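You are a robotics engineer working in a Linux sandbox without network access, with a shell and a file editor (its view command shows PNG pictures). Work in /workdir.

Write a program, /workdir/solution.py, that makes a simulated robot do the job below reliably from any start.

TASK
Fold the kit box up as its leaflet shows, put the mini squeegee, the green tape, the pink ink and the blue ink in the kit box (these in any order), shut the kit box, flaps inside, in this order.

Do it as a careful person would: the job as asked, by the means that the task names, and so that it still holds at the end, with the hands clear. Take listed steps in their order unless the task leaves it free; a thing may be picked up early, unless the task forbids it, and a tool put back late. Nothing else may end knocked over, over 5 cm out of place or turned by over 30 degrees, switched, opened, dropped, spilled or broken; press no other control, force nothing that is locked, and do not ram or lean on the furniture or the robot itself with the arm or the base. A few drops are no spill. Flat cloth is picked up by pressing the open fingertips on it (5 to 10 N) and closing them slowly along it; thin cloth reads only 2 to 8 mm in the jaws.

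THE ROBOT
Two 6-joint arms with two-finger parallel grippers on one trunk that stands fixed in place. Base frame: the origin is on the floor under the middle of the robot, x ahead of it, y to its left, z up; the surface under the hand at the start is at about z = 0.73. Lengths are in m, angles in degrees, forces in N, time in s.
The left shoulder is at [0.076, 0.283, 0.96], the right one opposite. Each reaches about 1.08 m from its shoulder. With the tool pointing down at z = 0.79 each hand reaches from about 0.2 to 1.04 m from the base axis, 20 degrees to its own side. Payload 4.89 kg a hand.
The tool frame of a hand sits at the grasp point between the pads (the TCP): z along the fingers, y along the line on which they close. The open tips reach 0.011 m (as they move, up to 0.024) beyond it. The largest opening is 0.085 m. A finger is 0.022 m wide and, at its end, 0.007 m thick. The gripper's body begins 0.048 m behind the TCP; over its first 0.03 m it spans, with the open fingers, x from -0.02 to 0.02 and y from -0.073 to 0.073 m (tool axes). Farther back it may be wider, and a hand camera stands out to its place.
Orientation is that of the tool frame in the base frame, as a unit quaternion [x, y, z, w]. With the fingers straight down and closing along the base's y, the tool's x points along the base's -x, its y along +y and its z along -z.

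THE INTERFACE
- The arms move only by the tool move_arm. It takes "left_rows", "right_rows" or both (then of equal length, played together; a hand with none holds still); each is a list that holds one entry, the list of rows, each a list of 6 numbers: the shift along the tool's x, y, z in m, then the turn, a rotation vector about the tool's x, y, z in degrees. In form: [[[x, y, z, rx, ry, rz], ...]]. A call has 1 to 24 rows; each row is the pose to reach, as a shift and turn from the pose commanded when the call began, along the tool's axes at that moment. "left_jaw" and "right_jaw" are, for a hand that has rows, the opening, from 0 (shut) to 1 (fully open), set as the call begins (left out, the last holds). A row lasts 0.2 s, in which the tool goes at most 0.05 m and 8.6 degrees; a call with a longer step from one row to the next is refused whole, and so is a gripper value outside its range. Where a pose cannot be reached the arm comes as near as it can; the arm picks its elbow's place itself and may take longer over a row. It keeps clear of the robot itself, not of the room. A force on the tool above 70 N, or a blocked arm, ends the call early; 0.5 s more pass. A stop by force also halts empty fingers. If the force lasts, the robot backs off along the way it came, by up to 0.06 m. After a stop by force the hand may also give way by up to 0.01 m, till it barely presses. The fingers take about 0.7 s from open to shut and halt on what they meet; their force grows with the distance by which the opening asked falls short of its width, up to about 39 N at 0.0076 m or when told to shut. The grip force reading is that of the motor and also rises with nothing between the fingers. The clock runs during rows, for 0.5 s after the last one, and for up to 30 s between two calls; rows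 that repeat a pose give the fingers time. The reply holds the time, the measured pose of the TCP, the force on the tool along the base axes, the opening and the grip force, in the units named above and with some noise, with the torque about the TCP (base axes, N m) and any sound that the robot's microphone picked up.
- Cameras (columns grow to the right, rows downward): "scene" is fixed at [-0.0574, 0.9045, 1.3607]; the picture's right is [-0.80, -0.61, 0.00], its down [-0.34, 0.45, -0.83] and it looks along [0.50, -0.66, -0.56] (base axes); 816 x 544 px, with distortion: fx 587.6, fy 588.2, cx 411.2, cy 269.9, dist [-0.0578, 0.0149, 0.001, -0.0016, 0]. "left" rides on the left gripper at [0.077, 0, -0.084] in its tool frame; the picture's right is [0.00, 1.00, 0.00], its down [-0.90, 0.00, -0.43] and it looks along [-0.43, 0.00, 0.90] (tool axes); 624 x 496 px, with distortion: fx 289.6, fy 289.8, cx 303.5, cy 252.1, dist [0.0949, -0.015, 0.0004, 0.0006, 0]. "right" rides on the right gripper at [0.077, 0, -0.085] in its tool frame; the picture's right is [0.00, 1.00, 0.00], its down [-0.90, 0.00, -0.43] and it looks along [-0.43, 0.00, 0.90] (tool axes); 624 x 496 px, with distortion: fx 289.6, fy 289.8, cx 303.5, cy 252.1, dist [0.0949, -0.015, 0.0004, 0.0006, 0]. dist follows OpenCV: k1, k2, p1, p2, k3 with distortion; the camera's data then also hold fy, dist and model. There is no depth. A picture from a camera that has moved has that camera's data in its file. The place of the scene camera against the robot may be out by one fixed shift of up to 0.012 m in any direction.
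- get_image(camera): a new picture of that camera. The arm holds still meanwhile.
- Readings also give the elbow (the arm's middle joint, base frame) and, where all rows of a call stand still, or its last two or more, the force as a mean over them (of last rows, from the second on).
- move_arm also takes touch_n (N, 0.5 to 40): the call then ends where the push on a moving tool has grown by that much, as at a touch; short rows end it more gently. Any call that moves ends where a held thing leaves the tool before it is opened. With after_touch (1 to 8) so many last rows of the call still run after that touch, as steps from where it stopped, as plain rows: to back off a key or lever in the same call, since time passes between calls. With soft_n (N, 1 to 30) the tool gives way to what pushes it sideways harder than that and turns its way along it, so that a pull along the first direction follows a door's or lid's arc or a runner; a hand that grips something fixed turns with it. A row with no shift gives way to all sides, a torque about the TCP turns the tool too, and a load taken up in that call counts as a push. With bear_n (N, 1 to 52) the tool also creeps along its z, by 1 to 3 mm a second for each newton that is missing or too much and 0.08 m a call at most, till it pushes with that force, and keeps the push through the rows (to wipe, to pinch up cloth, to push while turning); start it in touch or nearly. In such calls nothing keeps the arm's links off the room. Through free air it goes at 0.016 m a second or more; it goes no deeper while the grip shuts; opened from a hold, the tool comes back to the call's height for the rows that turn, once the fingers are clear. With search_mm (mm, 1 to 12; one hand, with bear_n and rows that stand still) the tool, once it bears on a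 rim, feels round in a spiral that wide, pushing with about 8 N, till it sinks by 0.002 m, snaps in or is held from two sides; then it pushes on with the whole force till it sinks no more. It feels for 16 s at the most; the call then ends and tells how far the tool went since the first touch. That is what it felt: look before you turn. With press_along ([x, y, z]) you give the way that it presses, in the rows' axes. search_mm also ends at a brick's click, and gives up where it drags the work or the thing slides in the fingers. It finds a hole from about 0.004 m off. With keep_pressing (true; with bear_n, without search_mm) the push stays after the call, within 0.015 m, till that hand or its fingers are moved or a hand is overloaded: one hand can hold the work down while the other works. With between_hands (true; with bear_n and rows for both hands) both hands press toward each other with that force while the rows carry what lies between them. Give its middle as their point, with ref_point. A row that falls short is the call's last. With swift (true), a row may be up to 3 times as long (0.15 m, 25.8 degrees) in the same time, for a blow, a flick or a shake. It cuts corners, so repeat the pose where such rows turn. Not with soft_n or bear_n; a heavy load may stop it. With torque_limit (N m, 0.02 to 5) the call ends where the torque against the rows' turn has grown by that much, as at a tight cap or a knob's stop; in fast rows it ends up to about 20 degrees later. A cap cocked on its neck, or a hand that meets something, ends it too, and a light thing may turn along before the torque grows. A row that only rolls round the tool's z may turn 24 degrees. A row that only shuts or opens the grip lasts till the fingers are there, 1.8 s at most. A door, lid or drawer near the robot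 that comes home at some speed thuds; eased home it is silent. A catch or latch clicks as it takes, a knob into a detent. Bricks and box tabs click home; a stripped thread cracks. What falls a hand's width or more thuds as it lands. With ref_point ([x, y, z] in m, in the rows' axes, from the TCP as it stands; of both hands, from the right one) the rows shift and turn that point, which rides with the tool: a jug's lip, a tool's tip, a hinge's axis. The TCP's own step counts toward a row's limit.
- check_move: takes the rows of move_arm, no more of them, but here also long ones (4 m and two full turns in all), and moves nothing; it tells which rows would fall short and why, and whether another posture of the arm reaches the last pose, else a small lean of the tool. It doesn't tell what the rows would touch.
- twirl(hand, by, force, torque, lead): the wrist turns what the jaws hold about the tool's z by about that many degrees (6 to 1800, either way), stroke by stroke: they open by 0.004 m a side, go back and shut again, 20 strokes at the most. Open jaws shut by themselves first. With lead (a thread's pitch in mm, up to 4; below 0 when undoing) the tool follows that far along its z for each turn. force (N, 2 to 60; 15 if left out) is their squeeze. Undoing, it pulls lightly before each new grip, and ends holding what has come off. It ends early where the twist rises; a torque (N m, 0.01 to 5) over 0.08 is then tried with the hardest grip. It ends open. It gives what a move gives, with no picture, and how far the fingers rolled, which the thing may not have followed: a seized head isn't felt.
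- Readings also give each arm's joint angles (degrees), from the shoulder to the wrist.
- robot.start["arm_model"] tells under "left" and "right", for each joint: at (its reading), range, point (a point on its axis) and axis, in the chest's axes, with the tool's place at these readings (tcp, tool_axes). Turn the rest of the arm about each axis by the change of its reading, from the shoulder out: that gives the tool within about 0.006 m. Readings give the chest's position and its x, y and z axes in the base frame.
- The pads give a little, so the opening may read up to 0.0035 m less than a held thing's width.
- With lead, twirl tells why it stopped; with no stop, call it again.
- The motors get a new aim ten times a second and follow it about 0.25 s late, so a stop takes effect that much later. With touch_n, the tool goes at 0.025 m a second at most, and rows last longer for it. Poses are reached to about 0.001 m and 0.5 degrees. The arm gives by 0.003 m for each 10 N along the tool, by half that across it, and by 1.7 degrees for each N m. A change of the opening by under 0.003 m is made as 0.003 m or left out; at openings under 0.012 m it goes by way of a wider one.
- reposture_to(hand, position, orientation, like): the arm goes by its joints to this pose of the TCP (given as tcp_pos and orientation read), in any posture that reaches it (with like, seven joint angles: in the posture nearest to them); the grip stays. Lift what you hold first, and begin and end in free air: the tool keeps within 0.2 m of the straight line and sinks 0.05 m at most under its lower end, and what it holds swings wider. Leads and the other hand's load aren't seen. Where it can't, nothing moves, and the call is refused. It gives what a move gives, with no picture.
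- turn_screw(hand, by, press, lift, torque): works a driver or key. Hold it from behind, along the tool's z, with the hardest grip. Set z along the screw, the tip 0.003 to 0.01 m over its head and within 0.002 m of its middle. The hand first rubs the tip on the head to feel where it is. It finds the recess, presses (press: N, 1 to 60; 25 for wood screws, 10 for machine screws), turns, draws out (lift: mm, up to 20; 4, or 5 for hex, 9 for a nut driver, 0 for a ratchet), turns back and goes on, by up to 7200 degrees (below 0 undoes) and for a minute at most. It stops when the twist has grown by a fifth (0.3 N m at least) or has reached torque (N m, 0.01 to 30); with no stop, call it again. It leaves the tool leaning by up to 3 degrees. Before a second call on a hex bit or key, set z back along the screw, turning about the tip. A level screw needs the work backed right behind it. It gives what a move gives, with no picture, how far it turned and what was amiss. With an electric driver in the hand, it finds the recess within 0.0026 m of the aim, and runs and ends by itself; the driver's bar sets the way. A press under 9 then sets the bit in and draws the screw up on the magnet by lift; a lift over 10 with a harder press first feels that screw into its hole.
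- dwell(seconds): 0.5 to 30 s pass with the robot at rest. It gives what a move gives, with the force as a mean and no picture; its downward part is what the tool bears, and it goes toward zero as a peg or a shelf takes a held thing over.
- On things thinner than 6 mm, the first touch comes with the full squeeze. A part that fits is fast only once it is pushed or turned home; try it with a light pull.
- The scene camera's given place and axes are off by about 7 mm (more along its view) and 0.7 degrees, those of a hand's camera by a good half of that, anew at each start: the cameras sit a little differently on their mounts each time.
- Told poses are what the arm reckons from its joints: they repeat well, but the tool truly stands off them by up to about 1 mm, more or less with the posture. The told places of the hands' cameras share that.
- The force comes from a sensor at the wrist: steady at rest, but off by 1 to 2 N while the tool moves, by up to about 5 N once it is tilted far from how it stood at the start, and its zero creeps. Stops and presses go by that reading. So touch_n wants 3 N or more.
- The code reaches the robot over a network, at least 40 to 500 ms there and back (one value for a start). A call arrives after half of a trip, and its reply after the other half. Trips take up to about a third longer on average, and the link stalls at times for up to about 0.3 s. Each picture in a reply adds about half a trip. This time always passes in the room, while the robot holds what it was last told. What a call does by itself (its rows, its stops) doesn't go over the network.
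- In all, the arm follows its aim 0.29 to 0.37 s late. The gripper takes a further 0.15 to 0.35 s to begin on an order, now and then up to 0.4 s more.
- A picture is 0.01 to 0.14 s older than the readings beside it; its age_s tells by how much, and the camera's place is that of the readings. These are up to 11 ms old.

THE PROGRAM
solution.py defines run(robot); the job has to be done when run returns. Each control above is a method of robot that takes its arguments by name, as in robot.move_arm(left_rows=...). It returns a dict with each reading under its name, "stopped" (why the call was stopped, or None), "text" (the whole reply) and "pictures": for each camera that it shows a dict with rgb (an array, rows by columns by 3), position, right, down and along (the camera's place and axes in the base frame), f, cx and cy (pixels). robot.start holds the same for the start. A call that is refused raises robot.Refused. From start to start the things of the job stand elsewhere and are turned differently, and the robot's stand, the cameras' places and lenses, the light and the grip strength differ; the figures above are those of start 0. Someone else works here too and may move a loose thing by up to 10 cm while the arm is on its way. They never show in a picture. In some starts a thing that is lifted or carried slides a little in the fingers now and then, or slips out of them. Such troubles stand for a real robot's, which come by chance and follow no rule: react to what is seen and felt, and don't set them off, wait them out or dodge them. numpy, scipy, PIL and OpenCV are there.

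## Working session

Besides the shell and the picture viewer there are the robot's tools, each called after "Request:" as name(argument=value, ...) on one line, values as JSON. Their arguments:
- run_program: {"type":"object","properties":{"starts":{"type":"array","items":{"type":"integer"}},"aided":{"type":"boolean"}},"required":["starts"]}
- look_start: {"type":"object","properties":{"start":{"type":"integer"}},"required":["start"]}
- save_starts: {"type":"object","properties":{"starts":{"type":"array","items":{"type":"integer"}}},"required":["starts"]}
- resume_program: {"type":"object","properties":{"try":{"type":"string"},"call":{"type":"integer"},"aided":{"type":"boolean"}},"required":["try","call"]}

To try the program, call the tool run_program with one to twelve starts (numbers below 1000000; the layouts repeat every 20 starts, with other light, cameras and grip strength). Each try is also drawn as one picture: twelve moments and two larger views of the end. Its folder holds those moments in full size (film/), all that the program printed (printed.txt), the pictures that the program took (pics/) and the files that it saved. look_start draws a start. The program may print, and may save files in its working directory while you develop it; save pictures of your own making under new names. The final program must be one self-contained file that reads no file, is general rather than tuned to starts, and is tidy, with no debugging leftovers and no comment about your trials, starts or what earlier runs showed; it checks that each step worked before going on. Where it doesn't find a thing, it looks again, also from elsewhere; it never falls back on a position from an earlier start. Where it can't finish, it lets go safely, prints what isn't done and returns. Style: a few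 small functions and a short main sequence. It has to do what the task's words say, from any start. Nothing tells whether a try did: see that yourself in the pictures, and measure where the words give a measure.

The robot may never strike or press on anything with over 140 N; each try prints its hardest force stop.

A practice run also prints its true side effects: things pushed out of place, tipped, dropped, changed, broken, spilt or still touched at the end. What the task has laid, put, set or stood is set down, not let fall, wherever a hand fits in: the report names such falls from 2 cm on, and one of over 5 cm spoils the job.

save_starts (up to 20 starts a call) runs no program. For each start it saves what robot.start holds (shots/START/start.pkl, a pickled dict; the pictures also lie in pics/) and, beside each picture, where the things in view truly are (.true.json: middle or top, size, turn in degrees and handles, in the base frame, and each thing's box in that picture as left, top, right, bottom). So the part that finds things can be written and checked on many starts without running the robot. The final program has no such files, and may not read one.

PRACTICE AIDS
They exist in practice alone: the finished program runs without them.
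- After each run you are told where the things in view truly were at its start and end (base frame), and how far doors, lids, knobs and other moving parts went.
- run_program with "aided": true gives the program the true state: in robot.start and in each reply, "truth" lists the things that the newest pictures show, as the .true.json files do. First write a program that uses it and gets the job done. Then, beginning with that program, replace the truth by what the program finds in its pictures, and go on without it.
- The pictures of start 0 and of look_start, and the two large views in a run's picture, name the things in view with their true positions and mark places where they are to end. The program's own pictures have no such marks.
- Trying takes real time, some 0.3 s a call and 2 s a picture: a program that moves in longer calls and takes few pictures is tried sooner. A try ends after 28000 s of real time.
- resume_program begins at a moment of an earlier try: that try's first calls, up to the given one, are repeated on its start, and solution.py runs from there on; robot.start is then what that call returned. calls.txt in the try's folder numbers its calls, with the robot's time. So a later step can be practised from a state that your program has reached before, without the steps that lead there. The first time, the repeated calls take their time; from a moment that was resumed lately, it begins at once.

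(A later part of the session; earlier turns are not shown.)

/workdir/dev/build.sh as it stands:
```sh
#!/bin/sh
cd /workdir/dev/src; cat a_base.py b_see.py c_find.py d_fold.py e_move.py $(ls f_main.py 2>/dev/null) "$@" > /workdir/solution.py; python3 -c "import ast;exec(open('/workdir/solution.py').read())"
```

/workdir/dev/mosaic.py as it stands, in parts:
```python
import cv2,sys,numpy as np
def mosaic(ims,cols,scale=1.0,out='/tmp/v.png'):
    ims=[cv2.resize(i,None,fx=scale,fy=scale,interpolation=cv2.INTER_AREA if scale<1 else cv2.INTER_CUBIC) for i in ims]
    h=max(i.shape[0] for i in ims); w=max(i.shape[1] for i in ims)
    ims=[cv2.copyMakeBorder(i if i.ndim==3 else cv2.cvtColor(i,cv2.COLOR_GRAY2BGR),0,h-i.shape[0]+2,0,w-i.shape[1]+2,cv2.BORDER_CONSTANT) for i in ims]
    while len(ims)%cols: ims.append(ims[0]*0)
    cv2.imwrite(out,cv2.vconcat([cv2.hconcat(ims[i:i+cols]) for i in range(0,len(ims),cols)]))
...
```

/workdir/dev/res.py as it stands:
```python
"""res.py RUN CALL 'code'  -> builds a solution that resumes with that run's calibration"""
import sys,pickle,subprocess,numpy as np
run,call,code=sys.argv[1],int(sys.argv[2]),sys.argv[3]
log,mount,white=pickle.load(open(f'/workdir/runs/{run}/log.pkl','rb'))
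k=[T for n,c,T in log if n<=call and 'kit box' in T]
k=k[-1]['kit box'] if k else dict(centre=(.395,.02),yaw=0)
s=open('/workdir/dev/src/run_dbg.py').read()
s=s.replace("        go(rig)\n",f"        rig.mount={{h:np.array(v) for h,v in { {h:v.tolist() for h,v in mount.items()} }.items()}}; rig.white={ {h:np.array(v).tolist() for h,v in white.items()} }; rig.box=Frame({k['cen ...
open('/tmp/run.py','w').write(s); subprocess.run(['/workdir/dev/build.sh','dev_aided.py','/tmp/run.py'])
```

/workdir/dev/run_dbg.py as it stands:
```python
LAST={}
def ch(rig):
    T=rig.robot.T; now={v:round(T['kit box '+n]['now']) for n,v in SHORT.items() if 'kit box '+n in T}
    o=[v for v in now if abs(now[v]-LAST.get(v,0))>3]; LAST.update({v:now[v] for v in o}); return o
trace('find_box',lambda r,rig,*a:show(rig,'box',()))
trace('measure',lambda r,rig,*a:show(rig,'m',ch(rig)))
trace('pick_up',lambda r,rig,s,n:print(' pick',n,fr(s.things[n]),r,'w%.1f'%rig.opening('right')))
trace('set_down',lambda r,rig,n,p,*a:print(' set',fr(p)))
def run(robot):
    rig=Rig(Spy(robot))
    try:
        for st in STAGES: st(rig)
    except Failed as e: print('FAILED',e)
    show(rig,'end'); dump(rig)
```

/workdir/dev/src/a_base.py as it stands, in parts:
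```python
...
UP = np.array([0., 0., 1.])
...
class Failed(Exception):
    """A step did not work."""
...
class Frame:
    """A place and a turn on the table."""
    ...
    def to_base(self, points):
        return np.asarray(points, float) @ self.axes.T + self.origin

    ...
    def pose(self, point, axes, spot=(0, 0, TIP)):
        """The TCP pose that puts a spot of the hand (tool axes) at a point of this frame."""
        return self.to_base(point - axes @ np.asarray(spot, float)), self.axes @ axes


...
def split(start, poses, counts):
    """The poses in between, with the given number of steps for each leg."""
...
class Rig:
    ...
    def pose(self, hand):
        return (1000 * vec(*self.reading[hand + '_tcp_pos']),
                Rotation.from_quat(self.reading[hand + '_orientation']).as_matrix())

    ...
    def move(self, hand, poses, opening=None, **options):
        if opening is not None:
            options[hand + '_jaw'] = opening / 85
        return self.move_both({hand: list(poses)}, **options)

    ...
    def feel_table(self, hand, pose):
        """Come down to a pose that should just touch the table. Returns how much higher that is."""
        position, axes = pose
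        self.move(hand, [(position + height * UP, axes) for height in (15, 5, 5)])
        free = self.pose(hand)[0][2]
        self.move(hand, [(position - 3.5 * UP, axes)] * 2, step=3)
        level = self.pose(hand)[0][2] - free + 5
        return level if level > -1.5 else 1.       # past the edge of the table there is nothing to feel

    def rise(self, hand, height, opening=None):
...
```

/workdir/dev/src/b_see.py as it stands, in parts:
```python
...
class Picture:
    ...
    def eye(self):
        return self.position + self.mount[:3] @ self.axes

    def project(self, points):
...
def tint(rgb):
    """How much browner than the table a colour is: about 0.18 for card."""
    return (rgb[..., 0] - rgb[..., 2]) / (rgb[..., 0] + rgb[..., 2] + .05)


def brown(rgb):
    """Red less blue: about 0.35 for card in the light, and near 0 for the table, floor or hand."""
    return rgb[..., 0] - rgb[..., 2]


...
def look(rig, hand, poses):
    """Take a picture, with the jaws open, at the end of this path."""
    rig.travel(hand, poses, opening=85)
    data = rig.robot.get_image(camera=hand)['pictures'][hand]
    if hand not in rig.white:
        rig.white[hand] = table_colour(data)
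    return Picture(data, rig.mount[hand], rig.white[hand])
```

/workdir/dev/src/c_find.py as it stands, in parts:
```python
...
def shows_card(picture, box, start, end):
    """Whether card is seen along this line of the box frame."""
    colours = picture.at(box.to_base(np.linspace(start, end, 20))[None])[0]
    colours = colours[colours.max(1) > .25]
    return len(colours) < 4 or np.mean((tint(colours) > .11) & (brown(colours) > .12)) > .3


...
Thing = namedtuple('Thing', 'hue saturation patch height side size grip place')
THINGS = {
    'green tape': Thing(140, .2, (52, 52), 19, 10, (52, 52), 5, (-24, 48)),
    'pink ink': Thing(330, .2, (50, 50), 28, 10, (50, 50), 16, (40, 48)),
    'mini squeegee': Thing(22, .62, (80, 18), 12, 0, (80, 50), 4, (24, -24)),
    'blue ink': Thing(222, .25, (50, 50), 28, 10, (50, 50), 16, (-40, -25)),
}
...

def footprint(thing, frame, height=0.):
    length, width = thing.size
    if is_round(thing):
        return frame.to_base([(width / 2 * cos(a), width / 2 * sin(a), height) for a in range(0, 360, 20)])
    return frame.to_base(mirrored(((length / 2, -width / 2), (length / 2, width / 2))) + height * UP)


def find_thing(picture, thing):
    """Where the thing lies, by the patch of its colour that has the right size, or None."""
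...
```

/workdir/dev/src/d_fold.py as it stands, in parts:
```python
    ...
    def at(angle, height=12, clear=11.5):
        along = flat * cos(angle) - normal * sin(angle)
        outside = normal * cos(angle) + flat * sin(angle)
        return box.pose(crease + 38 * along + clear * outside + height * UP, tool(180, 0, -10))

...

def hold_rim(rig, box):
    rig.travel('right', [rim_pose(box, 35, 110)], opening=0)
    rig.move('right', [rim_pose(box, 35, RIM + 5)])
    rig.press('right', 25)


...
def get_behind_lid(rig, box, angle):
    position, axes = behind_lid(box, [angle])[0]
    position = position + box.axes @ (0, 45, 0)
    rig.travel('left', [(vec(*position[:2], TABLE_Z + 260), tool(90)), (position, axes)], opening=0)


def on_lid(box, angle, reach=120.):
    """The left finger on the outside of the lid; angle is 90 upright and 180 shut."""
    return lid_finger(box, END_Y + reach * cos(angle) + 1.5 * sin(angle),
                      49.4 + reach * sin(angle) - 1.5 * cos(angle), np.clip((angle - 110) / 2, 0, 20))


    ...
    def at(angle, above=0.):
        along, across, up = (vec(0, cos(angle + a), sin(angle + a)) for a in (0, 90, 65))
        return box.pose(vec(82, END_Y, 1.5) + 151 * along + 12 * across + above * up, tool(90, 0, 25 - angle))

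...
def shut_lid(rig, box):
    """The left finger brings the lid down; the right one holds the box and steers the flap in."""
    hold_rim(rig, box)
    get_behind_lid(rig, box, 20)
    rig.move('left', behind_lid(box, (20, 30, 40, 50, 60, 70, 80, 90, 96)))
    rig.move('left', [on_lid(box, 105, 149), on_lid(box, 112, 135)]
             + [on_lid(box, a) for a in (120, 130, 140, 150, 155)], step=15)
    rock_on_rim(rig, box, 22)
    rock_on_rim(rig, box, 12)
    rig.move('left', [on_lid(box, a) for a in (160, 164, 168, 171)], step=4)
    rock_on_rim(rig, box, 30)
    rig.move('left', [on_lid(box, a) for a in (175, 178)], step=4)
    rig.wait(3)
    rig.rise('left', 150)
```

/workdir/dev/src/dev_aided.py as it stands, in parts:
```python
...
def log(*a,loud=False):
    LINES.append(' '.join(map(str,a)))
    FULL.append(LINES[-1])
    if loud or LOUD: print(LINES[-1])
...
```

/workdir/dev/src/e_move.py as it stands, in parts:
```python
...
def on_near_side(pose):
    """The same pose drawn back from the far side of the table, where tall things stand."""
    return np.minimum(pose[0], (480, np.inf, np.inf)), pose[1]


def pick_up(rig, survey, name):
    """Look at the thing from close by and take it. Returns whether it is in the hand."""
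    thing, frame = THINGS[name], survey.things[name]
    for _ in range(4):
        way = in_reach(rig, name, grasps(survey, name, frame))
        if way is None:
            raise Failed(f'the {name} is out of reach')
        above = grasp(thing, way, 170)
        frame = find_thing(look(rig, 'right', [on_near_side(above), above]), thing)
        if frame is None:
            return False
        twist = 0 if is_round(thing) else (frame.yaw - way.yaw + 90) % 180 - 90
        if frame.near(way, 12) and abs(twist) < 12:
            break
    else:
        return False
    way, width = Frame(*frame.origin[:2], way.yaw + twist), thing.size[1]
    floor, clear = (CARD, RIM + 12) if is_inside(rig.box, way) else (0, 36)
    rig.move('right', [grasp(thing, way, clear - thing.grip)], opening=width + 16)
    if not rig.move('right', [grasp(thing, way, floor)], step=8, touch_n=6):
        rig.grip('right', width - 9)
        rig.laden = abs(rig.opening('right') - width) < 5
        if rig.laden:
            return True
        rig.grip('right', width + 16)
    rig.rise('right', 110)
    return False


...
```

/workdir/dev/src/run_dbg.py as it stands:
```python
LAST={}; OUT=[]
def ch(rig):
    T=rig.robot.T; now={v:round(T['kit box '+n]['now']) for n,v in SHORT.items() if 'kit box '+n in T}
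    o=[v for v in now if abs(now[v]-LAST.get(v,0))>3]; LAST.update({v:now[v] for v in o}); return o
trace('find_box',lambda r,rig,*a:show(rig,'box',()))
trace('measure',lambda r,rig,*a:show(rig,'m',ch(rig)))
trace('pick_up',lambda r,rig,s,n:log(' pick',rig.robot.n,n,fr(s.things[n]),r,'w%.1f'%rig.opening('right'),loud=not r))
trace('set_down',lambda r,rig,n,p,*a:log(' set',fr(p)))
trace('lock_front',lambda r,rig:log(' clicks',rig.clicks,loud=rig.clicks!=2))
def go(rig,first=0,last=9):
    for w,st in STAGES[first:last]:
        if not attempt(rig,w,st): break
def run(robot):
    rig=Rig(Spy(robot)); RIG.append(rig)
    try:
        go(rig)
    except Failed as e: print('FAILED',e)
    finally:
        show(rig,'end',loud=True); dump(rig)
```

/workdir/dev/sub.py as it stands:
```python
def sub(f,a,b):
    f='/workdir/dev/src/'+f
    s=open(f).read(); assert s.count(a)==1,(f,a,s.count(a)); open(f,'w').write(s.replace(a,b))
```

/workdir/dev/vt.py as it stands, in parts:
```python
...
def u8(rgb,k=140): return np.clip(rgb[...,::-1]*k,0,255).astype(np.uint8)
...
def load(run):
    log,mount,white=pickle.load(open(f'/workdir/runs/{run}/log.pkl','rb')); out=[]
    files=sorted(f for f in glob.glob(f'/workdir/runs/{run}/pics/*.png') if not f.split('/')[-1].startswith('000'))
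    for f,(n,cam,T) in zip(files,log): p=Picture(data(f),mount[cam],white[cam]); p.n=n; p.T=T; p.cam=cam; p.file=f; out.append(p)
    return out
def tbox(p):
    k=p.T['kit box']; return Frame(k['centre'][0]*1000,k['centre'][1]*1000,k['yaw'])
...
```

Request:
resume_program(try="069_start39", call=342, aided=true)

```text
start 39: the program ran to its end; ended at 739 s after 27 calls; force stops 1, the hardest at 70 N; side effects: kit lid is still touched; picture: runs/070_start39/film.png
truly, at the start (base frame, m): kit box middle [0.475, 0.211, 0.731], turned 13.0 degrees; mini squeegee middle [0.707, -0.094, 0.739], turned 98.0 degrees; kit box inside top [0.474, 0.212, 0.733], turned 13.0 degrees; green tape middle [0.616, -0.021, 0.739], turned -35.0 degrees; pink ink middle [0.531, -0.034, 0.744], turned -153.0 degrees; blue ink middle [0.423, -0.24, 0.744], turned -170.0 degrees; kit box right back ear middle [0.557, 0.348, 0.731], turned to 0.0 degrees (shut 90.0, open 0.0); kit box back wall middle [0.449, 0.324, 0.731], turned to -0.0 degrees (shut 90.0, open 0.0); box leaflet middle [0.759, 0.294, 0.863], turned -86.0 degrees; kit box right side middle [0.583, 0.236, 0.731], turned to 0.0 degrees (shut 90.0, open 0.0); letter i block middle [0.605, -0.35, 0.742], turned -110.0 degrees; letter p block middle [0.495, -0.355, 0.742], turned -78.0 degrees; kit box right lid wing middle [0.522, 0.457, 0.731], turned to 0.0 degrees (shut 90.0, open 0.0); kit box lid middle [0.424, 0.431, 0.731], turned to 0.0 degrees (shut 90.0, open 0.0); kit box left back ear middle [0.341, 0.298, 0.731], turned to 0.0 degrees (shut 90.0, open 0.0); kit box left side middle [0.367, 0.186, 0.731], turned to 0.0 degrees (shut 90.0, open 0.0)
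truly, at the end (base frame, m): kit box middle [0.401, 0.023, 0.731], turned 1.0 degrees; mini squeegee middle [0.707, -0.094, 0.739], turned 98.0 degrees; kit box inside top [0.401, 0.025, 0.733], turned 1.0 degrees; green tape middle [0.616, -0.021, 0.739], turned -35.0 degrees; pink ink middle [0.6, -0.103, 0.744], turned -153.0 degrees; kit box lid flap middle [0.397, 0.356, 0.732], turned to 0.3 degrees (shut 90.0, open 0.0); kit box back wall middle [0.4, 0.139, 0.731], turned to -0.0 degrees (shut 90.0, open 0.0); kit box lid middle [0.398, 0.25, 0.731], turned to 0.0 degrees (shut 90.0, open 0.0); kit box right back ear middle [0.459, 0.11, 0.755], turned to 94.1 degrees (shut 90.0, open 0.0); kit box right lid wing middle [0.479, 0.254, 0.75], turned to 93.2 degrees (shut 90.0, open 0.0); kit box left back ear middle [0.341, 0.109, 0.755], turned to 94.1 degrees (shut 90.0, open 0.0); kit box left lid wing middle [0.318, 0.252, 0.75], turned to 93.6 degrees (shut 90.0, open 0.0); kit box right side middle [0.487, 0.024, 0.756], turned to 90.1 degrees (shut 90.0, open 0.0); kit box left side middle [0.315, 0.023, 0.756], turned to 91.2 degrees (shut 90.0, open 0.0); kit box inner wall middle [0.402, -0.061, 0.756], turned to 93.7 degrees (shut 90.0, open 0.0); kit box wall top middle [0.402, -0.065, 0.78], turned to 85.5 degrees (shut 90.0, open 0.0)
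truly, parts that move: kit box right back ear turns from 90 (shut) to 0 (open) degrees: 0 at the start, -14 to 162.8 on the way, 94.1 at the end; kit box back wall turns from 90 (shut) to 0 (open) degrees: -0 at the start, -2 to 0.3 on the way, -0 at the end; kit box right side turns from 90 (shut) to 0 (open) degrees: 0 at the start, 0 to 141.2 on the way, 90.1 at the end; kit box right lid wing turns from 90 (shut) to 0 (open) degrees: 0 at the start, 0 to 159.6 on the way, 93.2 at the end; kit box lid turns from 90 (shut) to 0 (open) degrees: 0 at the start, -0.1 to 0.3 on the way, 0 at the end; kit box left back ear turns from 90 (shut) to 0 (open) degrees: 0 at the start, -14.7 to 162.6 on the way, 94.1 at the end; kit box left side turns from 90 (shut) to 0 (open) degrees: 0 at the start, -0.7 to 141.6 on the way, 91.2 at the end; kit box lid flap turns from 90 (shut) to 0 (open) degrees: 0 at the start, 0 to 0.3 on the way, 0.3 at the end
4 ok [  0.1 368.3   1.2] [-0.5 -0.4  1. ] [-5.5 -4.7 44.1]
5 ok [ -0.3 368.1   0. ] [-0.2  0.2  1. ] [-5.2 -4.9 44.5]
6 ok [ -0.6 367.8   0.1] [-1.9 -0.6  5.3] [-5.1 -4.5 43.8]
7 ok [ -0.3 367.9   0.2] [-1.6 -0.3  7.5] [-4.9 -4.1 43.5]
8 ok [ -0.6 368.4  -0.1] [-0.9 -1.   9.1] [-4.7 -4.1 43.8]
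   ! 353 ['stopped in row 4 (left hand): 70 N ']
8.5 FAIL  [ -0.3 368.7   0.3] [0.3 0.  1.5] 0.0
('slow', 7) ok [ -1.1 368.1   0. ] [-2.  -0.6  9.8] [-1.  -1.1  4.9]
('slow', 8.5) ok [ -1.2 368.1  -0.1] [-2.2 -0.4 12.8] [-0.6 -1.3  4.6]
touch ok [ -1.3 367.8   0.3] [-0.2  0.3  0.7] [0.4 0.2 1.5]
(0, 10) ok [ -0.  368.1   1.7] [-2.7 -1.2 15.8] [-0.1 -0.1  0.2]
(10, 0) ok [ -0.4 367.7   0.6] [-2.9 -0.8 11.9] [ 0.  -0.1  0.2]
(0, -10) ok [ -0.3 367.2   1.8] [-4.3 -1.2 15.4] [ 0.1  0.  -0.2]
[-10.1, 15.1, 0.0, 148.2, 165.2, 99.6, -100.3]
#369 end F16 [402,23,0.0] err(1.0,0.0) LS91 RS90 LBE94 RBE94 IW94 LW94 RW93
```

```bash
cd /workdir/dev; python3 - <<'EOF'
from sub import sub
sub('a_base.py','''        self.move(hand, [(position - 3.5 * UP, axes)] * 2, step=3)
        level = self.pose(hand)[0][2] - free + 5
        return level if level > -1.5 else 1.       # past the edge of the table there is nothing to feel
''','''        self.move(hand, [(position - 2.3 * UP, axes)] * 2, step=1.2)
        return max(self.pose(hand)[0][2] - free + 5, -.5)     # past its edge there is no table to feel
''')
sub('c_find.py','''    colours = colours[colours.max(1) > .25]
    return len(colours) < 4 or np.mean((tint(colours) > .11) & (brown(colours) > .12)) > .3
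''','''    return np.mean((tint(colours) > .11) & (brown(colours) > .12)) > .25
''')
EOF
grep -E "pick|set|box F" ../runs/069_start37/log.txt | head -12; grep -E "pick|set|!" ../runs/069_start34/log.txt | head -12 | cut -c1-200;  grep -E "pick|set|!" ../runs/069_start35/log.txt | head -5| cut -c1-200
python3 - <<'EOF'
exec(open('/workdir/dev/vt.py').read())
P=load('069_start37'); ims=[]
for p in P:
    if 17<p.n<42:
        t=p.T['mini squeegee']; f=find_thing(p,THINGS['mini squeegee']); print(p.n,t['centre'],t['yaw'],f and (f.origin,f.yaw))
        if p.eye()[2]<1100: im=u8(p.rgb); cv2.putText(im,str(p.n),(4,16),0,.6,(0,255,255),2); ims.append(im)
cv2.imwrite('/tmp/v.png',cv2.resize(cv2.hconcat(ims[:3]),None,fx=.8,fy=.8,interpolation=cv2.INTER_AREA))
EOF
```

```text
#13 box F1 [396,226,6.5] err(-0.0,0.2) 
#20 box F1 [396,227,6.5] err(-0.2,0.6) 
 pick 24 mini squeegee (502,-49,83) False w85.1
#28 box F1 [396,227,6.5] err(-0.3,0.8) 
 pick 32 mini squeegee (502,-49,83) False w85.1
#36 box F1 [396,227,6.5] err(-0.4,0.7) 
 pick 43 mini squeegee (502,-49,83) True w50.2
 set (502,-160,270)
#52 box F1 [396,227,6.5] err(0.0,0.7) 
#68 box F12 [383,159,-0.2] err(-0.5,0.9) 
#184 box F2 [388,159,-0.5] err(-0.6,0.0) 
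#196 box F2 [394,20,-0.0] err(-0.5,-0.7) 
 pick 27 green tape (471,13,90) True w50.8
 set (600,14,240)
 pick 43 pink ink (405,-135,90) True w50.2
 set (404,-140,240)
 pick 61 blue ink (319,-65,90) False w66.3
 pick 72 blue ink (400,-79,90) True w49.5
 set (324,-140,240)
 pick 88 mini squeegee (509,-128,101) True w50.2
 set (508,-160,270)
   ! 225 ['stopped in row 2 (right hand): the held thing left the tool; the commanded pose is now the measured one']
   ! 228 ['stopped in row 3 (left hand): the held thing left the tool; the commanded pose is now the measured one']
   ! 238 ['heard: click, click']
 pick 29 green tape (457,-136,0) False w68.5
   ! 126 ['stopped in row 2 (right hand): the held thing left the tool; the commanded pose is now the measured one']
   ! 127 ['stopped in row 3 (right hand): the held thing left the tool; the commanded pose is now the measured one']
   ! 133 ['stopped in row 2 (right hand): the held thing left the tool; the commanded pose is now the measured one']
   ! 138 ['stopped in row 3 (left hand): the held thing left the tool; the commanded pose is now the measured one']
18 [0.502, -0.05, 0.739] 83.0 (array([500.97, -51.25, 730.  ]), np.float64(82.875001928393))
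20 [0.502, -0.05, 0.739] 83.0 (array([501.86, -49.11, 730.  ]), np.float64(82.87499461365992))
24 [0.502, -0.05, 0.739] 83.0 None
26 [0.502, -0.05, 0.739] 83.0 (array([500.86, -51.11, 730.  ]), np.float64(82.87500793620752))
28 [0.502, -0.05, 0.739] 83.0 (array([502., -49., 730.]), np.float64(82.87500004355377))
32 [0.502, -0.05, 0.739] 83.0 None
34 [0.502, -0.05, 0.739] 83.0 (array([500.9 , -51.03, 730.  ]), np.float64(82.56858570122183))
36 [0.502, -0.05, 0.739] 83.0 (array([501.88, -48.98, 730.  ]), np.float64(82.87500004355377))
40 [0.502, -0.05, 0.739] 83.0 (array([500.72, -53.64, 730.  ]), np.float64(83.65981342725065))
```

View /tmp/v.png

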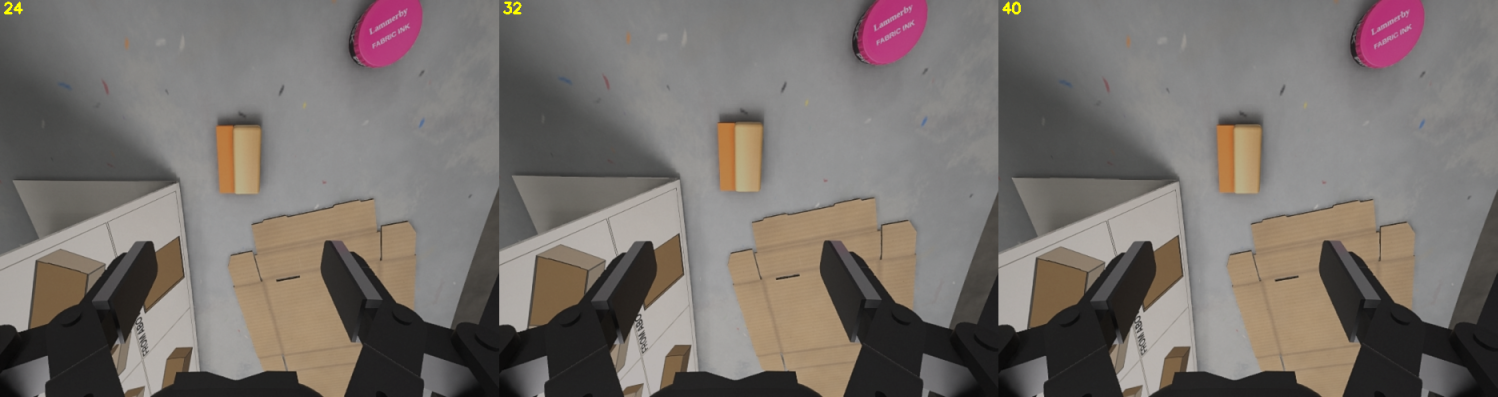

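```bash
cd /workdir/dev; cat > ev_things.py <<'EOF'
exec(open('/workdir/dev/vt.py').read())
import os,collections
runs=[r for r in sorted(os.listdir('/workdir/runs')) if os.path.exists(f'/workdir/runs/{r}/log.pkl') and r[:3] in sys.argv[1].split(',')]
def job(run):
    out=[]
    for p in load(run):
        if p.cam!='right' or p.eye()[2]>1080: continue
        for name,th in THINGS.items():
            t=p.T.get(name)
            if not t: continue
            c=np.array(t['centre'])*1000; u=p.project(c)
            if np.linalg.norm(c[:2]-p.eye()[:2])>130 or not(230<u[0]<380 and 100<u[1]<290): continue
            f=find_thing(p,th); e=f and np.linalg.norm(f.origin[:2]-c[:2])
            out.append((run,p.n,name,e,f and (f.yaw-t['yaw']+90)%180-90))
    return out
from multiprocessing import Pool
R=sum(Pool(8).map(job,runs),[])
for name in THINGS:
    r=[x for x in R if x[2]==name]; e=np.array([x[3] for x in r if x[3] is not None])
    print(name,len(r),'median %.1f p95 %.1f max %.1f'%(np.median(e),np.percentile(e,95),e.max()),'yaw %.1f'%max(abs(x[4]) for x in r if x[3] is not None) if 'squ' in name else '','bad',[(x[0],x[1],x[3] and round(x[3])) for x in r if x[3] is None or x[3]>3.5])
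EOF
nproc; python3 ev_things.py 050,052,063,069; python3 - <<'EOF'
exec(open('/workdir/dev/vt.py').read())
for run,n in (('069_start37',24),('069_start37',40),('069_start37',20)):
  for p in load(run):
    if p.n==n:
        t=p.T['mini squeegee']; f=Frame(t['centre'][0]*1000,t['centre'][1]*1000,t['yaw'])
        hsv=cv2.cvtColor(p.at(f.to_base([[(x,y,12) for x in (-36,-18,0,18,36)] for y in (-22,-16,-10,0,8,16,22)])),cv2.COLOR_RGB2HSV)
        print(n); [print(' '.join(f'{h:3.0f}/{s:.2f}' for h,s,v in r)) for r in hsv]
EOF
```

```text
2
green tape 38 median 1.1 p95 2.2 max 3.1  bad [('050_start20', 348, None), ('050_start22', 333, None), ('050_start23', 363, None), ('052_start25', 419, None), ('052_start27', 363, None), ('052_start28', 364, None), ('052_start29', 345, None), ('063_start21', 367, None), ('063_start30', 427, None), ('063_start33', 430, None), ('069_start34', 489, None), ('069_start35', 381, None), ('069_start36', 369, None), ('069_start37', 385, None), ('069_start38', 451, None)]
pink ink 28 median 1.0 p95 2.3 max 2.4  bad []
mini squeegee 97 median 1.4 p95 2.2 max 3.9 yaw 2.2 bad [('050_start20', 346, None), ('050_start22', 331, None), ('050_start23', 361, None), ('052_start25', 417, None), ('052_start27', 361, None), ('052_start28', 362, None), ('052_start29', 343, None), ('063_start21', 365, None), ('063_start30', 425, None), ('063_start33', 428, None), ('069_start34', 487, None), ('069_start35', 379, None), ('069_start36', 367, None), ('069_start37', 24, None), ('069_start37', 32, None), ('069_start37', 40, 4), ('069_start37', 383, None), ('069_start38', 449, None)]
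blue ink 90 median 1.2 p95 2.9 max 3.0  bad [('050_start20', 346, None), ('050_start20', 348, None), ('050_start22', 331, None), ('050_start22', 333, None), ('050_start23', 361, None), ('050_start23', 363, None), ('052_start25', 417, None), ('052_start25', 419, None), ('052_start27', 361, None), ('052_start27', 363, None), ('052_start28', 362, None), ('052_start28', 364, None), ('052_start29', 343, None), ('052_start29', 345, None), ('063_start21', 365, None), ('063_start21', 367, None), ('063_start30', 425, None), ('063_start30', 427, None), ('063_start33', 428, None), ('069_start34', 487, None), ('069_start34', 489, None), ('069_start35', 379, None), ('069_start35', 381, None), ('069_start36', 367, None), ('069_start36', 369, None), ('069_start37', 383, None), ('069_start37', 385, None), ('069_start38', 449, None), ('069_start38', 451, None)]
24
 29/0.66  29/0.65  29/0.63  29/0.62  30/0.61
 29/0.67  29/0.65  29/0.63  29/0.62  30/0.60
 27/0.70  26/0.70  26/0.68  26/0.67  27/0.65
 38/0.37  41/0.32  42/0.30  44/0.27  46/0.25
 35/0.41  36/0.38  37/0.35  39/0.33  40/0.30
 33/0.45  34/0.43  34/0.40  34/0.38  34/0.36
 34/0.48  34/0.48  34/0.46  34/0.45  35/0.43
40
 29/0.66  29/0.65  29/0.62  30/0.61  30/0.59
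 29/0.66  29/0.65  29/0.63  30/0.62  30/0.60
 27/0.70  26/0.70  27/0.68  27/0.67  28/0.65
 39/0.38  42/0.32  45/0.29  44/0.27  47/0.25
 36/0.41  37/0.37  38/0.35  39/0.33  41/0.30
 34/0.46  34/0.43  34/0.40  34/0.39  35/0.36
 34/0.48  34/0.48  34/0.46  34/0.45  34/0.44
20
 26/0.70  27/0.71  27/0.70  27/0.69  27/0.70
 27/0.77  28/0.78  27/0.78  27/0.77  28/0.76
 27/0.72  28/0.72  28/0.71  28/0.72  27/0.72
 36/0.44  35/0.43  35/0.44  35/0.44  37/0.38
 35/0.47  35/0.48  34/0.48  34/0.48  34/0.42
 35/0.51  35/0.52  34/0.51  34/0.52  33/0.44
 34/0.48  34/0.50  34/0.50  34/0.49  34/0.48
```

```bash
cd /workdir/dev; cat > /tmp/st.py <<'EOF'
exec(open('/workdir/dev/vt.py').read())
import os
runs=[r for r in sorted(os.listdir('/workdir/runs')) if os.path.exists(f'/workdir/runs/{r}/log.pkl') and r[:3] in ('050','052','063','069')]
for run in runs:
    B=[];H=[];C=[]
    for p in load(run):
        t=p.T.get('mini squeegee')
        if p.cam!='right' or not t: continue
        f=find_thing(p,THINGS['mini squeegee'])
        if not f or np.linalg.norm(f.origin[:2]-np.array(t['centre'][:2])*1000)>5: continue
        z=t['centre'][2]*1000-739
        g=lambda ys,h:cv2.cvtColor(p.at(f.to_base([[(x,y,h+z) for x in (-32,-16,0,16,32)] for y in ys])),cv2.COLOR_RGB2HSV).reshape(-1,3)
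        a,b=g((-19,-15),12),g((15,19),12); s=1 if a[:,1].mean()>b[:,1].mean() else -1
        B.append(a if s>0 else b); H.append(g((5*s,15*s),18))
        C.append(cv2.cvtColor(p.at(tbox(p).to_base([[(x,y,3) for x in (-60,0,60)] for y in (-60,0,60,120)])),cv2.COLOR_RGB2HSV).reshape(-1,3))
    B,H,C=map(np.vstack,(B,H,C)); C=C[(C[:,1]>.25)&(C[:,2]>.35)&(abs(C[:,0]-33)<9)]
    q=lambda A,i,ps:'/'.join('%.2f'%v if i else '%.0f'%v for v in np.percentile(A[:,i],ps))
    print(run,'blade h',q(B,0,(2,98)),'s',q(B,1,(1,50)),'| handle h',q(H,0,(2,50)),'s',q(H,1,(50,99)),'| card h',q(C,0,(5,50)),'s',q(C,1,(50,97)))
EOF
python3 /tmp/st.py
```

```text
050_start20 blade h 23/26 s 0.71/0.77 | handle h 31/34 s 0.45/0.51 | card h 30/32 s 0.36/0.48
050_start21 blade h 24/26 s 0.69/0.78 | handle h 34/35 s 0.48/0.53 | card h 32/33 s 0.34/0.36
050_start22 blade h 25/27 s 0.63/0.77 | handle h 32/34 s 0.46/0.52 | card h 29/32 s 0.34/0.71
050_start23 blade h 24/28 s 0.68/0.78 | handle h 31/34 s 0.47/0.53 | card h 30/32 s 0.34/0.42
052_start21 blade h 24/26 s 0.68/0.78 | handle h 34/35 s 0.48/0.53 | card h 32/33 s 0.34/0.36
052_start24 blade h 26/34 s 0.63/0.76 | handle h 33/35 s 0.46/0.52 | card h 30/33 s 0.34/0.42
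052_start25 blade h 24/26 s 0.70/0.77 | handle h 33/35 s 0.46/0.52 | card h 30/33 s 0.35/0.42
052_start27 blade h 26/33 s 0.61/0.73 | handle h 34/36 s 0.46/0.52 | card h 31/33 s 0.35/0.40
052_start28 blade h 25/27 s 0.69/0.79 | handle h 0/34 s 0.46/0.53 | card h 29/32 s 0.35/0.44
052_start29 blade h 25/27 s 0.69/0.78 | handle h 0/35 s 0.46/0.52 | card h 29/32 s 0.34/0.42
063_start21 blade h 24/26 s 0.70/0.79 | handle h 33/35 s 0.47/0.53 | card h 30/32 s 0.37/0.45
063_start24 blade h 26/32 s 0.72/0.77 | handle h 34/35 s 0.46/0.52 | card h 32/33 s 0.33/0.35
063_start30 blade h 24/26 s 0.70/0.78 | handle h 32/34 s 0.46/0.52 | card h 30/33 s 0.35/0.45
063_start31 blade h 26/28 s 0.74/0.77 | handle h 33/34 s 0.45/0.51 | card h 31/32 s 0.34/0.36
063_start33 blade h 26/28 s 0.64/0.70 | handle h 33/35 s 0.44/0.51 | card h 30/32 s 0.35/0.44
069_start34 blade h 25/31 s 0.68/0.77 | handle h 33/35 s 0.46/0.51 | card h 30/33 s 0.35/0.42
069_start35 blade h 24/27 s 0.68/0.78 | handle h 32/35 s 0.46/0.51 | card h 30/32 s 0.34/0.43
069_start36 blade h 24/27 s 0.72/0.76 | handle h 32/34 s 0.44/0.50 | card h 30/33 s 0.36/0.64
069_start37 blade h 26/31 s 0.61/0.70 | handle h 0/35 s 0.43/0.51 | card h 30/32 s 0.34/0.42
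069_start38 blade h 26/29 s 0.67/0.76 | handle h 34/36 s 0.46/0.55 | card h 30/34 s 0.36/0.47
069_start39 blade h 26/28 s 0.72/0.76 | handle h 33/35 s 0.47/0.52 | card h 30/32 s 0.34/0.38
```

```bash
cd /workdir/dev; python3 - <<'EOF'
from sub import sub
sub('c_find.py',"Thing(22, .62,","Thing(22, .57,")
sub('e_move.py','''        frame = find_thing(look(rig, 'right', [on_near_side(above), above]), thing)
''','''        picture = look(rig, 'right', [on_near_side(above), above])
        frame = find_thing(picture, thing) or find_thing(picture, paled_by_glare(thing))
''')
sub('c_find.py','''def footprint(''','''def paled_by_glare(thing):
    return thing._replace(saturation=.8 * thing.saturation)


def footprint(''')
EOF
for s in 36 38; do grep -E "shut_lid|rock|press R|get_behind" ../runs/069_start$s/full.txt | tail -9 | cut -c1-130; done
```

```text
258 press R*[ 1.5 -87.6 51.6] F[-3 -2 24] w0
274 press R*[ 0.6 -88.3 51.9] F[-3 -3 27] w0
275 get_behind_lid L*[-0.7 348.2 20.2] F[1 -1 0] w0 R[ 0.8 -88.4 51.7] F[-3 -4 26] w0
352 press R*[ 0.6 -87.8 51.9] F[-4 -2 28] w0
353 get_behind_lid L*[-0.2 340.4 49.4] F[1 0 0] w0 R[ 0.7 -88. 51.7] F[-2 -3 26] w0
354 shut_lid L*[-1.9 78.7 194.9] F[0 0 0] w0 R[ 0.8 -88. 51.6] F[-2 -3 26] w0
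355 shut_lid L*[-1.8 -6. 96.9] F[1 0 1] w0 R[ 0.9 -88.1 51.4] F[-2 -4 25] w0
358 shut_lid L*[-1.7 -15.6 66.8] F[-1 4 8] w0 R[ 0.6 -87.7 50.5] F[-5 -10 26] w0
360 shut_lid L*[-2. -19. 51.8] F[0 0 6] w0 R[ 1.1 -87.7 50.7] F[-1 -4 24] w0
340 press R*[ 0.9 -87.7 52.8] F[-1 -1 17] w0
356 press R*[ 0.6 -87.5 52.7] F[0 -1 17] w0
357 get_behind_lid L*[-0.8 347.3 19.5] F[0 0 0] w0 R[ 0.7 -88.1 52.1] F[-1 -3 25] w0
434 press R*[ 0.5 -87.5 53.1] F[0 -1 18] w0
435 get_behind_lid L*[-0.4 339.8 49.3] F[0 0 0] w0 R[ 0.7 -87.9 52.5] F[0 -2 24] w0
436 shut_lid L*[ 0.9 78.8 194.5] F[0 1 0] w0 R[ 0.8 -88.1 52.2] F[0 -2 23] w0
437 shut_lid L*[0.8 -6.3 96.5] F[1 0 1] w0 R[ 0.7 -88.5 51.7] F[-1 -3 26] w0
440 shut_lid L*[ 0.9 -15.3 66.6] F[0 5 8] w0 R[ 0.9 -88.3 50.9] F[-1 -7 28] w0
442 shut_lid L*[ 1.1 -17.8 50.7] F[0 1 3] w0 R[ 0.9 -87.1 51.6] F[-2 -2 26] w0
```

```bash
cd /workdir/dev; python3 - <<'EOF'
from sub import sub
sub('d_fold.py','''    hold_rim(rig, box)
    get_behind_lid(rig, box, 20)
''','''    def ease_down(*angles):
        if rig.move('left', [on_lid(box, a) for a in angles], step=4, touch_n=22):
            rig.move('left', [on_lid(box, a) for a in (160, 140, 120, 100)], step=15)
            raise Failed('the lid is caught on something')

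    hold_rim(rig, box)
    get_behind_lid(rig, box, 20)
''')
sub('d_fold.py',"    rig.move('left', [on_lid(box, a) for a in (160, 164, 168, 171)], step=4)\n","    ease_down(160, 164, 168, 171)\n")
sub('d_fold.py',"    rig.move('left', [on_lid(box, a) for a in (175, 178)], step=4)\n","    ease_down(175, 178)\n")
EOF
grep -n "m F" ../runs/069_start36/log.txt | tail -3
python3 res.py 069_start36 349 '
global rock_on_rim
real=rock_on_rim; rock_on_rim=lambda *a:None
try: shut(rig)
except Failed as e: print("forced",e); let_go(rig)
peek(rig,"left",["BW","LID","FL","LW","RW"])
rock_on_rim=real
go(rig,5); peek(rig,"left",["BW","LID","FL","LW","RW"]); rig.wait(30); rig.wait(30); peek(rig,"left",["BW","LID","FL","LW","RW"])'
```

```text
44:#345 m F1 [397,23,-0.3] err(-0.6,-0.9) 
45:#349 m F1 [398,23,-0.3] err(-0.5,-0.7) 
46:#367 m F9 [398,25,-0.3] err(0.2,-1.1) LID94 FL84
```

Request:
resume_program(try="069_start36", call=349, aided=true)

```text
start 36: the program ran to its end; ended at 993 s after 42 calls; force stops 0; side effects: none; picture: runs/071_start36/film.png
truly, at the start (base frame, m): kit box middle [0.456, 0.087, 0.731], turned -9.0 degrees; mini squeegee middle [0.379, -0.143, 0.739], turned -94.0 degrees; kit box inside top [0.456, 0.089, 0.733], turned -9.0 degrees; pink ink middle [0.556, -0.155, 0.744], turned -63.0 degrees; blue ink middle [0.307, -0.163, 0.744], turned -99.0 degrees; kit box right side middle [0.565, 0.069, 0.731], turned to 0.0 degrees (shut 90.0, open 0.0); kit box right back ear middle [0.584, 0.183, 0.731], turned to 0.0 degrees (shut 90.0, open 0.0); kit box back wall middle [0.475, 0.202, 0.731], turned to -0.0 degrees (shut 90.0, open 0.0); kit box right front ear middle [0.546, -0.046, 0.731], turned to -0.0 degrees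 (shut 90.0, open 0.0); box leaflet middle [0.789, 0.174, 0.863], turned -80.0 degrees; kit box front wall middle [0.437, -0.027, 0.731], turned to -0.0 degrees (shut 90.0, open 0.0); letter i block middle [0.555, -0.35, 0.742], turned -110.0 degrees; kit box wall top middle [0.433, -0.054, 0.731], turned to -0.0 degrees (shut 90.0, open 0.0); kit box right lid wing middle [0.593, 0.297, 0.731], turned to 0.0 degrees (shut 90.0, open 0.0); kit box left side middle [0.347, 0.105, 0.731], turned to 0.0 degrees (shut 90.0, open 0.0); letter p block middle [0.445, -0.355, 0.742], turned -78.0 degrees
truly, at the end (base frame, m): kit box middle [0.399, 0.031, 0.731], turned 0.0 degrees; mini squeegee middle [0.423, 0.007, 0.742], turned -90.0 degrees; kit box inside top [0.399, 0.032, 0.733], turned 0.0 degrees; pink ink middle [0.433, 0.077, 0.747], turned -4.0 degrees; kit box lid middle [0.399, 0.038, 0.776], turned to 94.4 degrees (shut 90.0, open 0.0); kit box wall top middle [0.398, -0.058, 0.78], turned to 86.3 degrees (shut 90.0, open 0.0); kit box left lid wing middle [0.318, 0.035, 0.758], turned to 93.5 degrees (shut 90.0, open 0.0); kit box back wall middle [0.399, 0.123, 0.756], turned to 87.7 degrees (shut 90.0, open 0.0); kit box left side middle [0.313, 0.031, 0.756], turned to 91.1 degrees (shut 90.0, open 0.0); kit box left back ear middle [0.34, 0.118, 0.755], turned to 91.9 degrees (shut 90.0, open 0.0); kit box right lid wing middle [0.481, 0.035, 0.758], turned to 90.2 degrees (shut 90.0, open 0.0); kit box right back ear middle [0.458, 0.118, 0.755], turned to 91.5 degrees (shut 90.0, open 0.0); kit box right side middle [0.485, 0.03, 0.756], turned to 90.6 degrees (shut 90.0, open 0.0); kit box inner wall middle [0.398, -0.054, 0.756], turned to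 93.8 degrees (shut 90.0, open 0.0); kit box lid flap middle [0.398, -0.05, 0.754], turned to 84.3 degrees (shut 90.0, open 0.0); kit box front wall middle [0.398, -0.061, 0.756], turned to 89.5 degrees (shut 90.0, open 0.0)
truly, parts that move: kit box right side turns from 90 (shut) to 0 (open) degrees: 0 at the start, 0 to 140.6 on the way, 90.6 at the end; kit box right back ear turns from 90 (shut) to 0 (open) degrees: 0 at the start, -12.7 to 163.2 on the way, 91.5 at the end; kit box back wall turns from 90 (shut) to 0 (open) degrees: -0 at the start, -1.8 to 87.7 on the way, 87.7 at the end; kit box right front ear turns from 90 (shut) to 0 (open) degrees: -0 at the start, -12.8 to 158.8 on the way, 89.6 at the end; kit box front wall turns from 90 (shut) to 0 (open) degrees: -0 at the start, -0.1 to 90.8 on the way, 89.5 at the end; kit box wall top turns from 90 (shut) to 0 (open) degrees: -0 at the start, -0 to 92.7 on the way, 86.3 at the end; kit box right lid wing turns from 90 (shut) to 0 (open) degrees: 0 at the start, 0 to 160.5 on the way, 90.2 at the end; kit box left side turns from 90 (shut) to 0 (open) degrees: 0 at the start, 0 to 141.9 on the way, 91.1 at the end
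forced the lid is caught on something
   [ -0.6  81.9 199.2] [ 0.1 -0.2  0.2] BW64 LID44 LW94 RW90 FL49 [398.  28.]
   [ 98.1 489.5 312.3] [-0.3 -1.1 -0.3] BW88 LID94 LW94 RW90 FL84 [399.  31.]
   [ 98.1 489.5 312.2] [ 0.  -0.9 -0.4] BW88 LID94 LW94 RW90 FL84 [399.  31.]
#391 end F1 [398,30,-0.3] err(-0.5,-1.0) LS91 RS91 LFE90 RFE90 LBE92 RBE92 FW90 WT86 IW94 BW88 LID94 LW94 RW90 FL84
```

```bash
cd /workdir/dev; grep -h -E "set_down.*STOP" ../runs/069*/full.txt | sed -E 's/.*STOP row [0-9]+//' | sort | uniq -c; ./build.sh dev_aided.py run_dbg.py
```

```text
     31  (right hand): the force on the tool changed
      1  (right hand): the held thing left the tool;
```

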